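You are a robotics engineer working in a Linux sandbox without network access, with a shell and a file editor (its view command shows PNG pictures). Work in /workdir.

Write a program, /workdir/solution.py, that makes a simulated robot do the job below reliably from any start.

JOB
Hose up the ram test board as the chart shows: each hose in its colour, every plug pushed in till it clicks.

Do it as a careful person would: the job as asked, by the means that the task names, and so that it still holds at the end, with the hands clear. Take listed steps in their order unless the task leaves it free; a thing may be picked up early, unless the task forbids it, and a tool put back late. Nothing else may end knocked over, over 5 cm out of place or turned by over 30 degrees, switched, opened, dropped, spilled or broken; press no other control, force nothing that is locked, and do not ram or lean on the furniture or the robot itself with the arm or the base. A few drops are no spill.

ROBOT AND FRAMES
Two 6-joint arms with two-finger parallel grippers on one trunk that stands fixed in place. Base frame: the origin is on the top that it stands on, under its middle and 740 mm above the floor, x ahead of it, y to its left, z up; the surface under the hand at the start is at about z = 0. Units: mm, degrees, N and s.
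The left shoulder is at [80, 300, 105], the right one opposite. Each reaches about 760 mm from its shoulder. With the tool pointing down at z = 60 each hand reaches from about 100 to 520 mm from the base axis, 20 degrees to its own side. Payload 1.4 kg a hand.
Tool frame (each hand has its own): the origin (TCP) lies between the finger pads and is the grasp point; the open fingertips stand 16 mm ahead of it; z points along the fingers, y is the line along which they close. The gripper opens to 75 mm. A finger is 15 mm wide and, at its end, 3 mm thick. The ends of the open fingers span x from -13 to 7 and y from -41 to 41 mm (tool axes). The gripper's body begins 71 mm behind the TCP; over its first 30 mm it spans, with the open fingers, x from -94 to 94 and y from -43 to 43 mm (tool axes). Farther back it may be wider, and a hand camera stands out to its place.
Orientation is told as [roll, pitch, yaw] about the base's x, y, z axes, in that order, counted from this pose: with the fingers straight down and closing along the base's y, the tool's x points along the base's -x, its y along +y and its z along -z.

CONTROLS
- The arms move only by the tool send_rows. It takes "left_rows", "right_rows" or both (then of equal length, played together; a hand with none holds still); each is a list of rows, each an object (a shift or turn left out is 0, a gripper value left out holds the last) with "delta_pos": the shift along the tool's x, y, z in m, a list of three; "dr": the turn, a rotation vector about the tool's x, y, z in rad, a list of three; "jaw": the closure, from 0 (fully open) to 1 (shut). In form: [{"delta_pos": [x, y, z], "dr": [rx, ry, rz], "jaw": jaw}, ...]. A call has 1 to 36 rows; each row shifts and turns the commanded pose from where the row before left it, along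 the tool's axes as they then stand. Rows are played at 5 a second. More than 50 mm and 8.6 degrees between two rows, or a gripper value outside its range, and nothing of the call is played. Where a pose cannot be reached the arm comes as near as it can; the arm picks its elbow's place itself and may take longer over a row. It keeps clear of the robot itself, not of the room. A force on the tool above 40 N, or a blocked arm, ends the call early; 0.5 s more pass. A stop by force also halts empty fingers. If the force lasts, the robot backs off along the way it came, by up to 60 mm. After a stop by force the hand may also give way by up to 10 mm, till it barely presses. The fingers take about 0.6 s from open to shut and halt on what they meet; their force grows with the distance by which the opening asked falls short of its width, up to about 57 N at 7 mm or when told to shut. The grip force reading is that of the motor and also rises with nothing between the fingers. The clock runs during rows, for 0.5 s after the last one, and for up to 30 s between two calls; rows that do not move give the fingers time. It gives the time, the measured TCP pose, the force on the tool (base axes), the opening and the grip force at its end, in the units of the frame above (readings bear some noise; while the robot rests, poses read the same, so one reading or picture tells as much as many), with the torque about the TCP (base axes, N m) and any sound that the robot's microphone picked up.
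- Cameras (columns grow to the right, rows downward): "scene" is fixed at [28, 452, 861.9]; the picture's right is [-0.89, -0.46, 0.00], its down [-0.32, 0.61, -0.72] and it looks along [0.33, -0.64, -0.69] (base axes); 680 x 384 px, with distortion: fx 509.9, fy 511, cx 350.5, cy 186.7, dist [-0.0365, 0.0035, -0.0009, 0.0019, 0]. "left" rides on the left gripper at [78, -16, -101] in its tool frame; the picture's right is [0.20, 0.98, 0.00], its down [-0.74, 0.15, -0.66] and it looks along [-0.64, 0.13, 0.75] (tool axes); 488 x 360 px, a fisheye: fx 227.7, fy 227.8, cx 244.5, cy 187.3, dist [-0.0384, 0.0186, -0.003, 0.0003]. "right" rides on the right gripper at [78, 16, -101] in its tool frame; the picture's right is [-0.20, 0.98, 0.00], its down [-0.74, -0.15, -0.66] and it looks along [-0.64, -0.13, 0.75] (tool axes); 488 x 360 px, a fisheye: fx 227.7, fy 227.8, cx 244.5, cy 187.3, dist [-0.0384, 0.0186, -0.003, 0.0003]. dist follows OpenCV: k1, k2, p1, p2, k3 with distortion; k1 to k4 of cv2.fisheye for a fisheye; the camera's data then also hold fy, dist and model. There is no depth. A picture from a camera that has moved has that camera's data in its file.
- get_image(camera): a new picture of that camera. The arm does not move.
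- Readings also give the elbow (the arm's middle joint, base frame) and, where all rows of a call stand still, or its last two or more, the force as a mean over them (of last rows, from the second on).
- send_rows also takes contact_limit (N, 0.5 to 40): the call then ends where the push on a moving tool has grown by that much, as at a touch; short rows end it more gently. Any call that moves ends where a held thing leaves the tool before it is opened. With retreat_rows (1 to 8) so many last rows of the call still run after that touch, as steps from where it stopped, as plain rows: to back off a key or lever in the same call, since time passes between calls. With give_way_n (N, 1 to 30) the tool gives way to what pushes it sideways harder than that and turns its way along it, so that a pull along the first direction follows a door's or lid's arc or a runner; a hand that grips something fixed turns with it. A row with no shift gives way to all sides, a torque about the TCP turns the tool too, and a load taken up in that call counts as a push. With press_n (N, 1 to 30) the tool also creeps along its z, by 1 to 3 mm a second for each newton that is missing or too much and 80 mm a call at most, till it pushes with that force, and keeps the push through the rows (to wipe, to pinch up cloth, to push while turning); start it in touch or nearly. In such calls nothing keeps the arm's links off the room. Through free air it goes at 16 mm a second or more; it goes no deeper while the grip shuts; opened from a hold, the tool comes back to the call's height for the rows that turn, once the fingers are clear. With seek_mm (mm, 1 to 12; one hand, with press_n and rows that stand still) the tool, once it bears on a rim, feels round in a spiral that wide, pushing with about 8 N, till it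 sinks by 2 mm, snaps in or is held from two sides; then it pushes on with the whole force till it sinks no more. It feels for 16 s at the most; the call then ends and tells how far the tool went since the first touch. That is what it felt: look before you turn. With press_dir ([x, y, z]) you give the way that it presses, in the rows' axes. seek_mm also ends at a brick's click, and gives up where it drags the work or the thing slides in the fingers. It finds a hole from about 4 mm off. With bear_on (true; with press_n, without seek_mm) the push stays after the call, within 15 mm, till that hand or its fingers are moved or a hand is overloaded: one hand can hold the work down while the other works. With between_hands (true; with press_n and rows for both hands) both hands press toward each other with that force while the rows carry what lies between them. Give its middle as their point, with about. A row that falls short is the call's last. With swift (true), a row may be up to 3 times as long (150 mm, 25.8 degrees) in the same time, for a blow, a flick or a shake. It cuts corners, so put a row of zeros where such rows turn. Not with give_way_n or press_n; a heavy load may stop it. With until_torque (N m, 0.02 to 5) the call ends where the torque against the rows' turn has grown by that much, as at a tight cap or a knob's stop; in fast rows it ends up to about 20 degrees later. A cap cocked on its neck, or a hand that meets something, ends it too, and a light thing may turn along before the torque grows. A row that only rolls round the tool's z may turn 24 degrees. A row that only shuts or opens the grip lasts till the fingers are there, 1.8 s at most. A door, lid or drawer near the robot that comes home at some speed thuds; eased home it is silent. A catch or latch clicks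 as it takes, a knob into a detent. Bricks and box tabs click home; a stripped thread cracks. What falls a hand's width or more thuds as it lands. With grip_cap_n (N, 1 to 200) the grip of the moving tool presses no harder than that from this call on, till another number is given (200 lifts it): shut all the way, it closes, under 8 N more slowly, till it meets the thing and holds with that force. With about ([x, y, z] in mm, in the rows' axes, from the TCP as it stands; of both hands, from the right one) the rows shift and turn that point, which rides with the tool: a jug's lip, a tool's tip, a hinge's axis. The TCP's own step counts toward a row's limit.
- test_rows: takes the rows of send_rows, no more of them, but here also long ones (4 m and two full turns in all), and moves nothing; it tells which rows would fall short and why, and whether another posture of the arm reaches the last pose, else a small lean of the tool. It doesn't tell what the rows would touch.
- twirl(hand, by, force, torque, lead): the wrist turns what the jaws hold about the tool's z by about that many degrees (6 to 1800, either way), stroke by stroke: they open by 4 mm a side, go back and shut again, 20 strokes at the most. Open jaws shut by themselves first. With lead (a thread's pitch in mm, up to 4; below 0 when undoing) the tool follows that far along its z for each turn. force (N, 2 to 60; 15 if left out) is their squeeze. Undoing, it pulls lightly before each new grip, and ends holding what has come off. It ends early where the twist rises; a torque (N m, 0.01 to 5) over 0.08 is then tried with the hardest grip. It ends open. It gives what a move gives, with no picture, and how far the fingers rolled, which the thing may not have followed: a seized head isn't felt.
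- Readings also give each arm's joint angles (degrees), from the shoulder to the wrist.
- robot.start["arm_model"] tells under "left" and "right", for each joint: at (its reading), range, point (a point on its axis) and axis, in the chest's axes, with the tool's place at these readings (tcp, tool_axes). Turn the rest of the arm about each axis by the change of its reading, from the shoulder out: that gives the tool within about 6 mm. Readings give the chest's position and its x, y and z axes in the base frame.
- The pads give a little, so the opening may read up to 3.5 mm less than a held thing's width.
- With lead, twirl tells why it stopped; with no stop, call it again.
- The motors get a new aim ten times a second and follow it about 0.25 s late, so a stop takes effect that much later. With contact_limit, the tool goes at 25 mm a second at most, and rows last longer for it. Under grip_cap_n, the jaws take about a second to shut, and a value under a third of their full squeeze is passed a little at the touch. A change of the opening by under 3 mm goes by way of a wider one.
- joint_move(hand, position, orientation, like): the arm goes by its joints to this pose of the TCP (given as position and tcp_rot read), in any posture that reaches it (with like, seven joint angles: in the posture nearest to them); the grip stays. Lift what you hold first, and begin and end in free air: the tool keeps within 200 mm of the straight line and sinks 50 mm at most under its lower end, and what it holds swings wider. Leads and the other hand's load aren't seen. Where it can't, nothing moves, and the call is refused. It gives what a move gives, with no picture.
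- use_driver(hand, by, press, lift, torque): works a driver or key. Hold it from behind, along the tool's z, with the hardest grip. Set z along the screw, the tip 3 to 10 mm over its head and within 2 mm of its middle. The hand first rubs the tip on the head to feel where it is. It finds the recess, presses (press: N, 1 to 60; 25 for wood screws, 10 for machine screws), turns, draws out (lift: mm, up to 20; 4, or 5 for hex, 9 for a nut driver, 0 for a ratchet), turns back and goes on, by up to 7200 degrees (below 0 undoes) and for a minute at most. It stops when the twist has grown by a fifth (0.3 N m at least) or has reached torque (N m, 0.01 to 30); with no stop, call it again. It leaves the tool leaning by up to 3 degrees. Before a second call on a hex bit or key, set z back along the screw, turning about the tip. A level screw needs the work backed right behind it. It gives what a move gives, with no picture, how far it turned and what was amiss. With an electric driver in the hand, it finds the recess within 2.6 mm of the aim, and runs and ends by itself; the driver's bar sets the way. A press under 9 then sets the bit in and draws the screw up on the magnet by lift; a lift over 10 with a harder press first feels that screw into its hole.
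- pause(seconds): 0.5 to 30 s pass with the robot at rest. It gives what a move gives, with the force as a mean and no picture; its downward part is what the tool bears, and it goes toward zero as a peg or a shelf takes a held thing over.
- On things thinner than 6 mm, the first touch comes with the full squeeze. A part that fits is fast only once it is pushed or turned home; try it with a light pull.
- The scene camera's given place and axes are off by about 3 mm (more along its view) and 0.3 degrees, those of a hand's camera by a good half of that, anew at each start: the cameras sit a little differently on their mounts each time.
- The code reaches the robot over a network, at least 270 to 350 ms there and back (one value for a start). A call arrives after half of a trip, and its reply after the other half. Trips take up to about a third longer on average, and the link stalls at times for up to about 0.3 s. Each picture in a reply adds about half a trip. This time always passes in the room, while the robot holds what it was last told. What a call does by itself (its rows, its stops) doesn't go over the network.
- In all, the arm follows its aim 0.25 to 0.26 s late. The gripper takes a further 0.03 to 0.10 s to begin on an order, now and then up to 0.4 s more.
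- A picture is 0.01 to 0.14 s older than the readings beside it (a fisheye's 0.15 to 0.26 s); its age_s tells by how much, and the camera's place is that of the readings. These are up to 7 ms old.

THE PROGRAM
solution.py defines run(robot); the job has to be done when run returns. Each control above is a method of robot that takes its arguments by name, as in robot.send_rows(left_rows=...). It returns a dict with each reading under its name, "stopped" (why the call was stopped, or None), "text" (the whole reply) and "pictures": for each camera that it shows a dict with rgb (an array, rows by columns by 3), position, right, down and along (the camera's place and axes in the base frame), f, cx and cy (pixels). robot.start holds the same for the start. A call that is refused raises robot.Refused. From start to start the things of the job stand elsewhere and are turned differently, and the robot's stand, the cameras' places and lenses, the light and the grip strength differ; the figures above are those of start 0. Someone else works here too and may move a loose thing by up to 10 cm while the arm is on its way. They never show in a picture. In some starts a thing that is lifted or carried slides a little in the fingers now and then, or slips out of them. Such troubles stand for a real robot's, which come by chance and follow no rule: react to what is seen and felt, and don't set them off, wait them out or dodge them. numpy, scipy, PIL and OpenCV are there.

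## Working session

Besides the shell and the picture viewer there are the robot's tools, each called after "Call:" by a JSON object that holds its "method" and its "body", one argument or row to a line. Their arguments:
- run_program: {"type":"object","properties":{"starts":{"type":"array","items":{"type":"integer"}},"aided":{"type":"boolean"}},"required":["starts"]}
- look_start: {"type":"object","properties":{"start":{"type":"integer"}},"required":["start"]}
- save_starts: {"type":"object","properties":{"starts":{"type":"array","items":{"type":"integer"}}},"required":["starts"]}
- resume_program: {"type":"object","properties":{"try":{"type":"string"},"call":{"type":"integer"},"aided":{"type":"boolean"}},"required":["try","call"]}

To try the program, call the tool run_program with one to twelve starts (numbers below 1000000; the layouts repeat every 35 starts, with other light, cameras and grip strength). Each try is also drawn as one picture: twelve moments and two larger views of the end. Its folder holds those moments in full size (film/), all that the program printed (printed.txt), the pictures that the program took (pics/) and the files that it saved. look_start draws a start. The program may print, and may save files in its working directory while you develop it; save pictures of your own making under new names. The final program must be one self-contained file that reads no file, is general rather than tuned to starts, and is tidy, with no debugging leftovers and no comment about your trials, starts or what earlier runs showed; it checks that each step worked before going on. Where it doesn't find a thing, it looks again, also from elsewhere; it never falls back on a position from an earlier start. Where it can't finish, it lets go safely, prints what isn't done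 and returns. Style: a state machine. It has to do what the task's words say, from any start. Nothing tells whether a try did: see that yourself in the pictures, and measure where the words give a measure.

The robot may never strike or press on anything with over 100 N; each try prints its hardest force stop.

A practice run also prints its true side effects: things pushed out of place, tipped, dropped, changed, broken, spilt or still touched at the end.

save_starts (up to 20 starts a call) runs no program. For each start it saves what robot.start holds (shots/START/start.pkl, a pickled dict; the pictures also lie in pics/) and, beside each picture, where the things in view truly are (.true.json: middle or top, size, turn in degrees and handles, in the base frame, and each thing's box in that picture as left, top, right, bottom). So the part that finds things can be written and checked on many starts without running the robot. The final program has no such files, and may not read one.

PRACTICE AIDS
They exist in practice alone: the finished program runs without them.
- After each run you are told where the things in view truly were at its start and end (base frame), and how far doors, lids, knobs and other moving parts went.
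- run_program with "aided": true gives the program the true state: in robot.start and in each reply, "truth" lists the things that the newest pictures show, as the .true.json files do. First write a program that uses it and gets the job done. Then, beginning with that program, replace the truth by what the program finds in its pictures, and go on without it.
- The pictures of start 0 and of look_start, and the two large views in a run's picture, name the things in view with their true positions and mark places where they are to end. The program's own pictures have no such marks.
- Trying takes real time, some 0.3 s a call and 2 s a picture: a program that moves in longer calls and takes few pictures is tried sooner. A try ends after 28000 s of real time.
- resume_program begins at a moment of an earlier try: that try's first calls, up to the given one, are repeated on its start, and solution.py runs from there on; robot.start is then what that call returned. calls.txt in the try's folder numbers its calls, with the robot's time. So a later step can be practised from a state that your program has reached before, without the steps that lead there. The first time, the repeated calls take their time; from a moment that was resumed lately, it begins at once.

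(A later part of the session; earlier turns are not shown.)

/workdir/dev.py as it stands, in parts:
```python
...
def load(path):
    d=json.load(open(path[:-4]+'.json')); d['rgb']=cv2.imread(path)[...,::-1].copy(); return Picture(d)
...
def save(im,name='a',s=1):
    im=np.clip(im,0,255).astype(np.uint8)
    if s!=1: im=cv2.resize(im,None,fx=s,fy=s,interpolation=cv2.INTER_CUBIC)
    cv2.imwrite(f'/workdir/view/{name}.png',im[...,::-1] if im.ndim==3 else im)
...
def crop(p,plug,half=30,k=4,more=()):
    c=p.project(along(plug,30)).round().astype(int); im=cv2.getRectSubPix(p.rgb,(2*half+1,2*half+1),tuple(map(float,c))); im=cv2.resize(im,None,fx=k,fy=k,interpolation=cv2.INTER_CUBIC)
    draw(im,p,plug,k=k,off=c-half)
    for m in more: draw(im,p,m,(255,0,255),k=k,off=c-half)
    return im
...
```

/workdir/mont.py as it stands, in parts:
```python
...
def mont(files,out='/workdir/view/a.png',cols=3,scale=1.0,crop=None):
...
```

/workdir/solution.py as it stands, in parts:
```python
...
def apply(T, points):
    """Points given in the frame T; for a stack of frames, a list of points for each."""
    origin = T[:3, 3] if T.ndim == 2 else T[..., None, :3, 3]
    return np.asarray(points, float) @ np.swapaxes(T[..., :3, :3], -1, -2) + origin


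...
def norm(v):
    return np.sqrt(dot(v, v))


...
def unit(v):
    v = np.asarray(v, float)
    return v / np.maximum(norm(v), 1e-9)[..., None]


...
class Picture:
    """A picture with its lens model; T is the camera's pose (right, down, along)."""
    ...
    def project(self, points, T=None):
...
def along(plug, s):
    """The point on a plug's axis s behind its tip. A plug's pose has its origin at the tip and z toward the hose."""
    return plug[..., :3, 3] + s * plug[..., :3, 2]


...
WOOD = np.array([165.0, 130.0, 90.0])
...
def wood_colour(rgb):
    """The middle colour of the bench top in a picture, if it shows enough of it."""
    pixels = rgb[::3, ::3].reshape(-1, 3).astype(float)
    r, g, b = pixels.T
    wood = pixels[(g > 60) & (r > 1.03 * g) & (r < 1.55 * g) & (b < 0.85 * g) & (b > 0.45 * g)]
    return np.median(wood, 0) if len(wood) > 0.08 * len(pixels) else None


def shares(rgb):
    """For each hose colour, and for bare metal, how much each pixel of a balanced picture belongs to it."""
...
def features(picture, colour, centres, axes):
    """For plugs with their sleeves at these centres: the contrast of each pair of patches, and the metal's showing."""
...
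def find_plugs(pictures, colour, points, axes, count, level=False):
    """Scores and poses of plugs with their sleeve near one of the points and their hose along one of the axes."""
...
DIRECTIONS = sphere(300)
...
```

View /workdir/view/a.png

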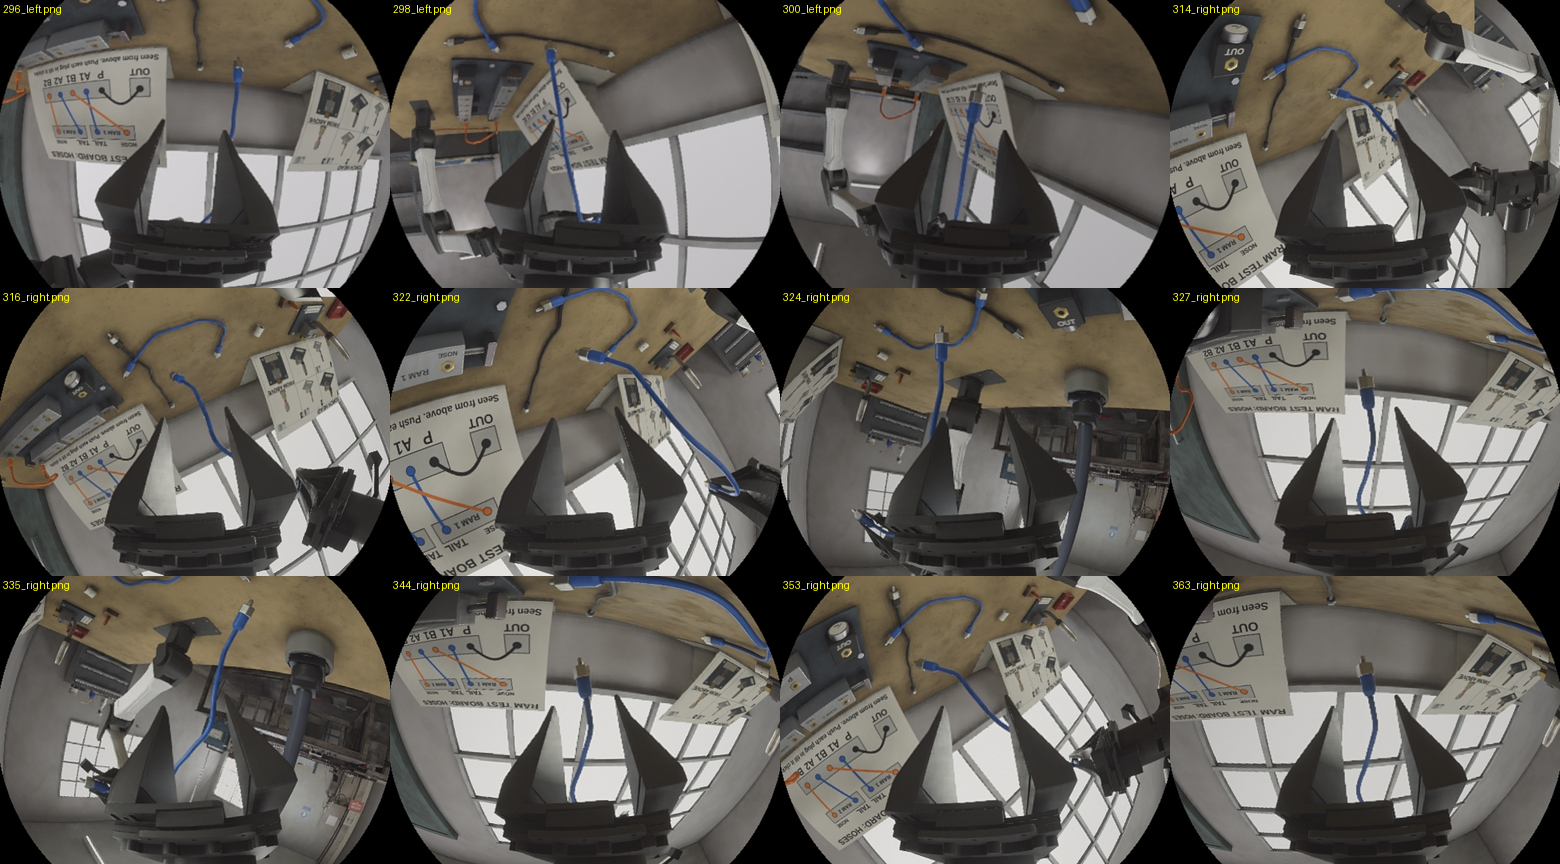

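View /workdir/view/b.png

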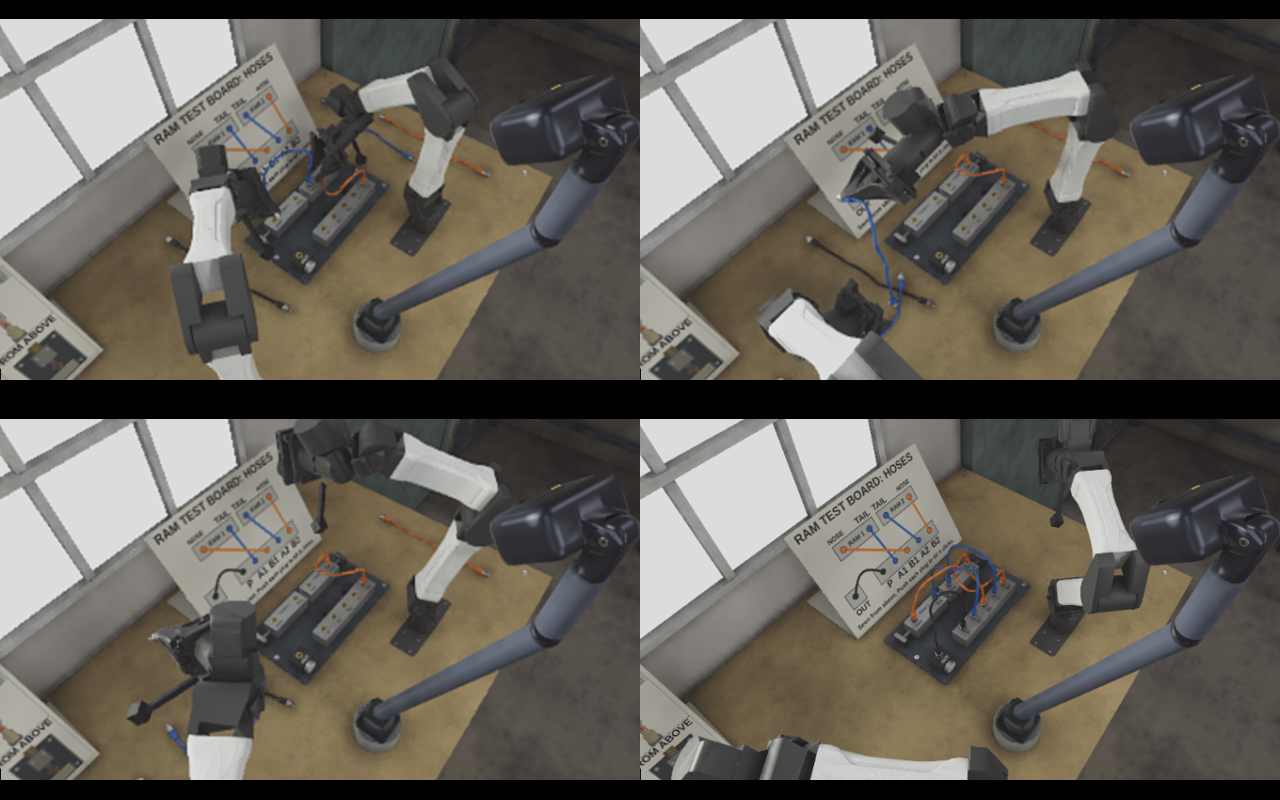

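```bash
cd /workdir; cat > q67.py <<'EOF'
import sys,json,glob,numpy as np
from PIL import Image, ImageDraw
import solution as S
def crops(run,point,half,scale,out,cols=10,lo=0,hi=9999,maxd=900):
    tiles=[]
    for f in sorted(glob.glob(f'/workdir/runs/{run}/pics/*.png'),key=lambda f:int(f.split('/')[-1].split('_')[0])):
        n=int(f.split('/')[-1].split('_')[0])
        if 'scene' in f or not lo<=n<=hi: continue
        d=json.load(open(f[:-3]+'json')); im=Image.open(f).convert('RGB'); d['rgb']=np.array(im); p=S.Picture(d)
        u,v=p.project(np.array(point,float))
        if np.hypot(u-244,v-187)<225 and 8<v<340 and not (v>165 and abs(u-244)<110) and S.norm(p.T[:3,3]-point)<maxd:
            t=im.crop((int(u-half),int(v-half),int(u+half),int(v+half))).resize((int(2*half*scale),)*2,Image.BICUBIC); ImageDraw.Draw(t).text((2,2),f.split('/')[-1][:-4],fill=(255,255,0)); tiles.append(t)
    w=tiles[0].width; W=Image.new('RGB',(w*cols,w*((len(tiles)+cols-1)//cols)))
    for i,t in enumerate(tiles): W.paste(t,((i%cols)*w,(i//cols)*w))
    W.save(out); print(len(tiles),W.size)
if __name__=='__main__':
    crops('023_start306',[305,455,14],40,2,'view/a.png',cols=9,hi=420)
    crops('023_start311',[330,-233,50],40,3,'view/b.png',cols=5,lo=325)
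EOF
python3 q67.py
```

```text
32 (1440, 640)
4 (1200, 240)
```

View /workdir/view/a.png

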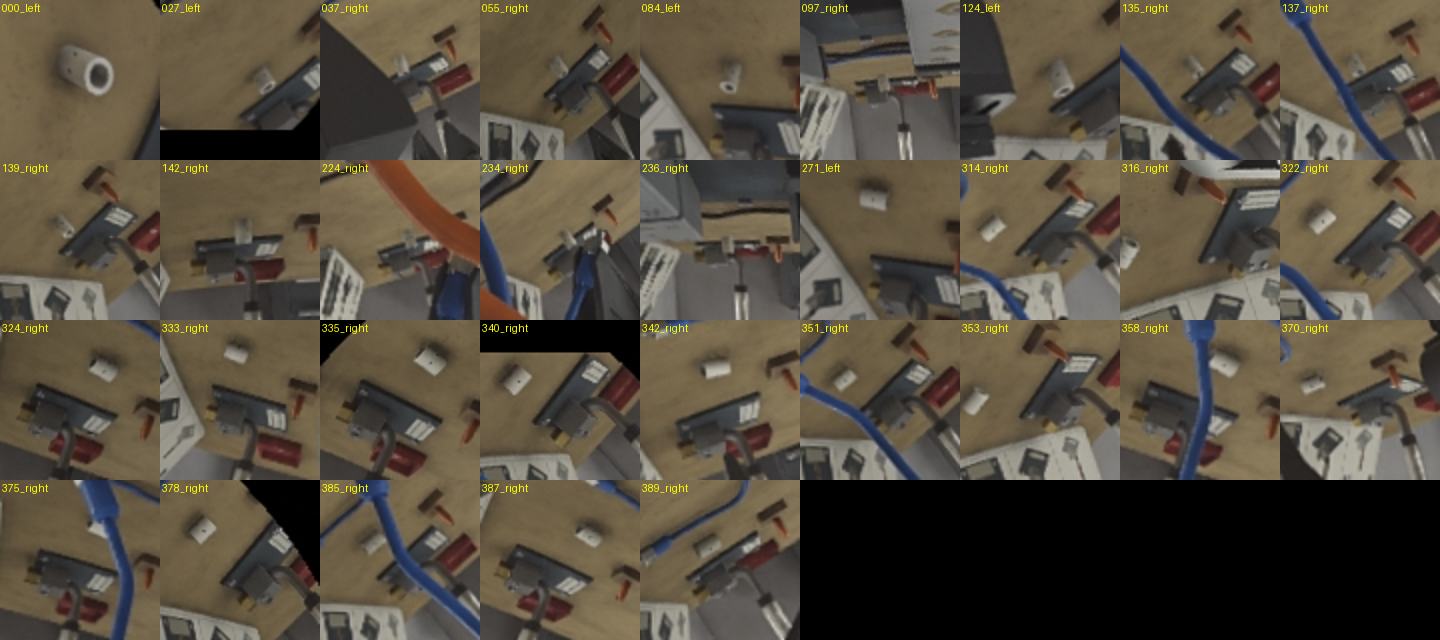

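View /workdir/view/b.png

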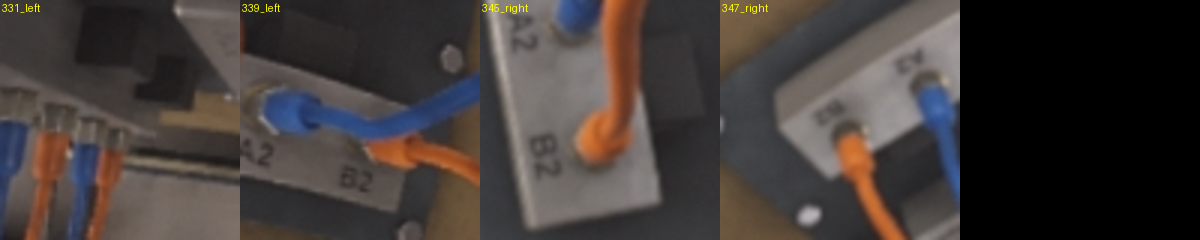

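```bash
cd /workdir; python3 - <<'EOF'
from mont import mont
import json
d='/workdir/runs/023_start306/'
ns='224_right 226_right 234_right 236_right 254_right 271_left 273_left 275_left'.split()
mont([d+f'pics/{n}.png' for n in ns],cols=4,scale=0.8)
for n in ns: print(n,json.load(open(d+f'pics/{n}.json'))['position'])
EOF
sed -n 186,206p runs/023_start306/calls.txt | tr '\n' ';'
```

```text
224_right [345.0, -338.0, 185.8]
226_right [299.2, -214.1, 229.9]
234_right [324.8, -342.1, 164.3]
236_right [295.7, -364.9, 68.6]
254_right [263.0, -456.0, 201.3]
271_left [109.5, 7.7, 251.1]
273_left [235.3, 272.8, 245.4]
275_left [281.8, 280.9, 113.6]
186 783.5 s send_rows;187 783.9 s get_image;188 792.8 s send_rows;189 793.1 s get_image;190 797.4 s send_rows;191 800.7 s send_rows;192 803.9 s send_rows;193 808.0 s send_rows;194 809.7 s send_rows;195 813.5 s send_rows;196 826.3 s send_rows;197 834.4 s send_rows;198 836.1 s send_rows;199 837.9 s send_rows;200 847.4 s send_rows;201 849.0 s joint_move;202 850.6 s send_rows;203 852.9 s joint_move;204 860.4 s send_rows;205 860.7 s get_image;206 866.2 s send_rows;
```

View /workdir/view/a.png

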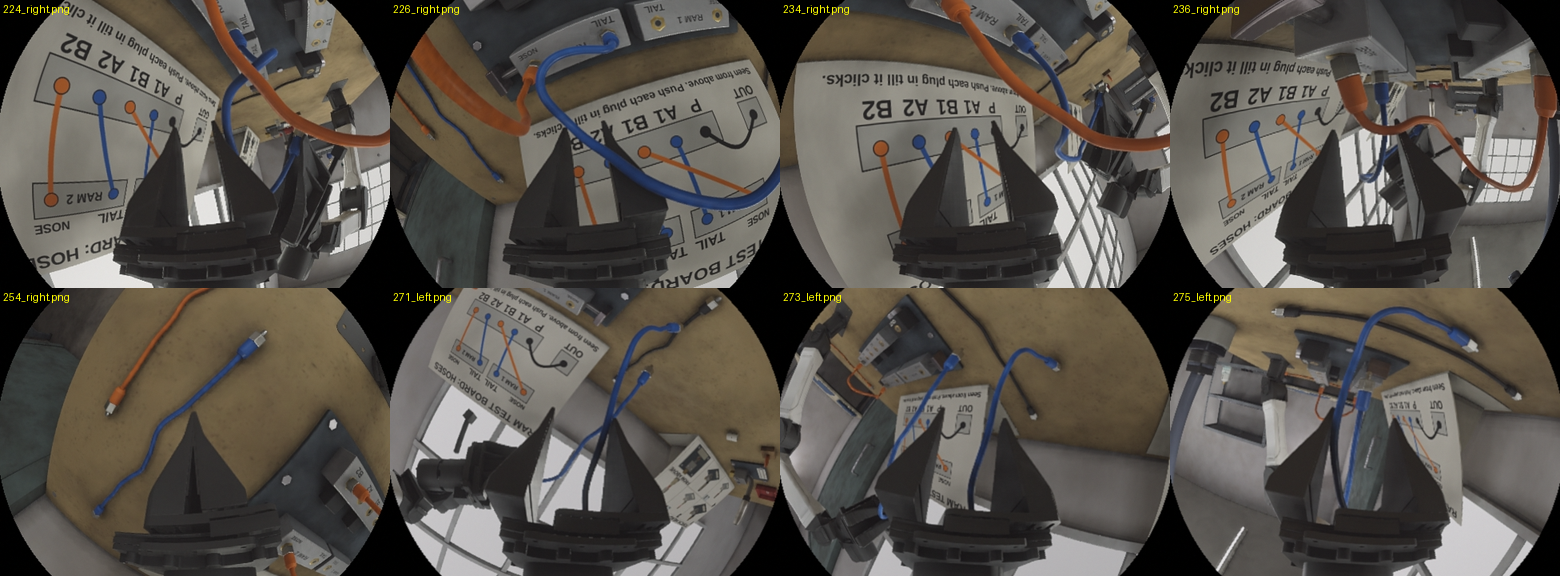

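```bash
cd /workdir; grep -l "pop" runs/01[6-9]*/log.txt runs/02*/log.txt | while read f; do echo $f $(grep -c "pop" $f) $(grep -m1 -B1 "pop" $f | cut -c1-150 | tr '\n' ' '); done; cat > q68.py <<'EOF'
import json,numpy as np
from PIL import Image
from solution import *
np.set_printoptions(precision=2,suppress=True,linewidth=200)
def load(run,n):
    f=f'/workdir/runs/{run}/pics/{n}.png'; d=json.load(open(f[:-3]+'json')); d['rgb']=np.array(Image.open(f).convert('RGB')); return Picture(d)
run='023_start306'
ps={n:load(run,f'{n}_right') for n in (314,316,322,324,327,333,335,340,342,344,351,353,358,360,363,368,370,375,378,380,385,387,389)}
wood=np.median([w for w in (wood_colour(p.rgb) for p in ps.values()) if w is not None],0); print(wood)
tiles=[]
for n,p in ps.items(): p.shares=shares(p.rgb*(WOOD/wood))
for n in (327,344,363,380,389):
    p=ps[n]; T=p.T
    # best single-view pose in front of the camera
    u,v=np.meshgrid(np.linspace(-.35,.35,60),np.linspace(-.5,.1,60)); best=[]
    for depth in (150,170,190,210):
        pts=apply(T,unit(np.stack([u,v,1+0*u],-1).reshape(-1,3))*depth)
        best+=find_plugs([p],'blue',pts,DIRECTIONS[DIRECTIONS[:,2]>0.8],1)
    s,plug=max(best,key=lambda b:b[0]); print(n,round(s,2),along(plug,31),plug[:3,2],features(p,'blue',along(plug,31)[None],plug[None,:3,2]))
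    x,y=p.project(along(plug,31)).astype(int)
    tiles.append(np.vstack([p.rgb[y-50:y+50,x-50:x+50],np.dstack([p.shares['blue'][y-50:y+50,x-50:x+50]*255]*3).astype('uint8')]))
im=Image.fromarray(np.hstack(tiles)); im.resize((im.width*3,im.height*3)).save('view/a.png')
import q67; q67.crops(run,[340,-277,52],30,4,'view/b.png',cols=6,lo=560,maxd=420)
EOF
python3 q68.py
```

```text
runs/016_start43/log.txt 1 [259 938] STATE show ('orange', 'B1', 'NOSE1') ['left'] [260 945] call send_rows {'heard': 'pop, pop'}
runs/017_start35/log.txt 3 [82 294] PULL 12 [-2.8, 0.1, -5.0] [ 1.8 -2.3 -5.5] lean [-0. -0.3] op 14.9 [83 297] call send_rows {'heard': 'pop'}
runs/017_start41/log.txt 3 [95 338] PULL 12 [-1.0, -0.4, -9.9] [-0.2 -0.7 -4.3] lean [-0. -0.4] op 14.6 [96 341] call send_rows {'heard': 'pop'}
runs/017_start44/log.txt 3 [91 313] sync right [0.1 0.1 0. 0. 0.1 0. ] 1.1 [92 318] call send_rows {'heard': 'pop'}
runs/017_start45/log.txt 2 [91 325] sync right [0. 0. 0. 0.1 0. 0. ] 1.0 [92 330] call send_rows {'heard': 'pop'}
runs/017_start47/log.txt 1 [100 366] sync right [0. 0. 0. 0. 0. 0.] 1.0 [101 371] call send_rows {'heard': 'pop'}
runs/017_start56/log.txt 1 [92 330] sync right [0. 0. 0. 0. 0. 0.] 1.1 [93 335] call send_rows {'heard': 'pop'}
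runs/018_start98/log.txt 3 [125 487] STATE plug_second ('blue', 'TAIL2', 'A2') ['left'] TAIL2 [126 493] call send_rows {'heard': 'pop'}
runs/019_start112/log.txt 4 [209 829] take left op 15.0 hd -116 slant 58 at [-3.9 0. 9.3] tipz 47.9 crowd 0.17 [210 832] call send_rows {'heard': 'pop'}
runs/019_start53/log.txt 6 [374 1443] exact [ 1.8 -1.4 -1.2] 2.2 [0.89, 0.76, 0.83, 0.83] [376 1450] call send_rows {'heard': 'pop'}
runs/019_start69/log.txt 1 [159 602] take left op 12.1 hd -113 slant 61 at [0.2 0. 9. ] tipz 52.1 crowd 0.50 [160 606] call send_rows {'heard': 'pop'}
runs/019_start98/log.txt 6 [167 613] take left op 14.9 hd -114 slant 61 at [-2.2 0. 10. ] tipz 50.7 crowd 0.53 [168 617] call send_rows {'heard': 'pop'}
runs/020_start103/log.txt 1 [151 590] take left op 12.4 hd -73 slant 62 at [ 3. 0. 10.2] tipz 53.5 crowd 0.18 [152 594] call send_rows {'heard': 'pop'}
runs/020_start104/log.txt 3 [233 960] take right op 15.0 hd -22 slant 55 at [-6.8 0. 6.4] tipz 43.3 crowd 0.29 [234 964] call send_rows {'heard': 'pop'}
runs/020_start114/log.txt 1 [317 1243] take left op 14.1 hd -65 slant 61 at [-4.7 0. 6.9] tipz 48.1 crowd 0.58 [318 1247] call send_rows {'heard': 'pop'}
runs/020_start122/log.txt 1 [303 1214] take left op 13.3 hd -6 slant 61 at [-4. 0. 10.4] tipz 49.8 crowd 0.86 [304 1218] call send_rows {'heard': 'pop'}
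runs/020_start126/log.txt 1 [219 870] take left op 15.1 hd -73 slant 61 at [-2.4 0. 9.5] tipz 49.2 crowd 0.81 [220 873] call send_rows {'heard': 'pop'}
runs/021_start244/log.txt 1 [153 586] take left op 13.1 hd -63 slant 61 at [-4.1 0. 6.5] tipz 49.1 crowd 0.48 [154 589] call send_rows {'heard': 'pop'}
[114.  99.  72.]Traceback (most recent call last):
  File "/workdir/q68.py", line 19, in <module>
    s,plug=max(best,key=lambda b:b[0]); print(n,round(s,2),along(plug,31),plug[:3,2],features(p,'blue',along(plug,31)[None],plug[None,:3,2]))
           ~~~^^^^^^^^^^^^^^^^^^^^^^^^
ValueError: max() iterable argument is empty
```

```bash
cd /workdir; cat > q68.py <<'EOF'
import json,numpy as np
from PIL import Image
from solution import *
np.set_printoptions(precision=2,suppress=True,linewidth=200)
def load(run,n):
    f=f'/workdir/runs/{run}/pics/{n}.png'; d=json.load(open(f[:-3]+'json')); d['rgb']=np.array(Image.open(f).convert('RGB')); return Picture(d)
run='023_start306'
ps={n:load(run,f'{n}_right') for n in (314,316,322,324,327,333,335,340,342,344,351,353,358,360,363,368,370,375,378,380,385,387,389)}
wood=np.median([w for w in (wood_colour(p.rgb) for p in ps.values()) if w is not None],0); print(wood)
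tiles=[]
for n,p in ps.items(): p.shares=shares(p.rgb*(WOOD/wood))
for n in (327,344,363,380,389):
    p=ps[n]; x,y=245,125
    tiles.append(np.vstack([p.rgb[y-50:y+50,x-50:x+50],np.dstack([p.shares['blue'][y-50:y+50,x-50:x+50]*255]*3).astype('uint8'),np.dstack([p.shares['metal'][y-50:y+50,x-50:x+50]*255]*3).astype('uint8')]))
    print(n,p.T[:3,3],p.T[:3,2])
im=Image.fromarray(np.hstack(tiles)); im.resize((im.width*3,im.height*3)).save('view/a.png')
import q67; q67.crops(run,[340,-277,52],30,4,'view/b.png',cols=6,lo=560,maxd=420)
EOF
python3 q68.py
```

```text
[114.  99.  72.]
327 [126.5  61.8  55. ] [0.85 0.09 0.52]
344 [155.3  49.7  49.5] [0.85 0.22 0.47]
363 [199.8  93.4  53.4] [0.83 0.28 0.49]
380 [196.4  68.7  90.2] [ 0.81 -0.13  0.58]
389 [ 282.  -152.5  122.3] [-0.16  0.97  0.19]
3 (1440, 240)
```

```bash
cd /workdir && cmp solution.py final_a.py && echo same && wc -l solution.py lib/*.py && ls runs | tail -15
```

```text
same
  1878 solution.py
   233 lib/10_geometry.py
   144 lib/20_survey.py
   204 lib/30_room.py
   200 lib/35_plugs.py
   385 lib/40_rig.py
    77 lib/60_plan.py
   631 lib/70_job.py
     4 lib/90_main.py
  3756 total
022_start270
022_start273
022_start276
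023_start300
023_start301
023_start303
023_start304
023_start305
023_start306
023_start307
023_start308
023_start309
023_start310
023_start311
023_start312
```

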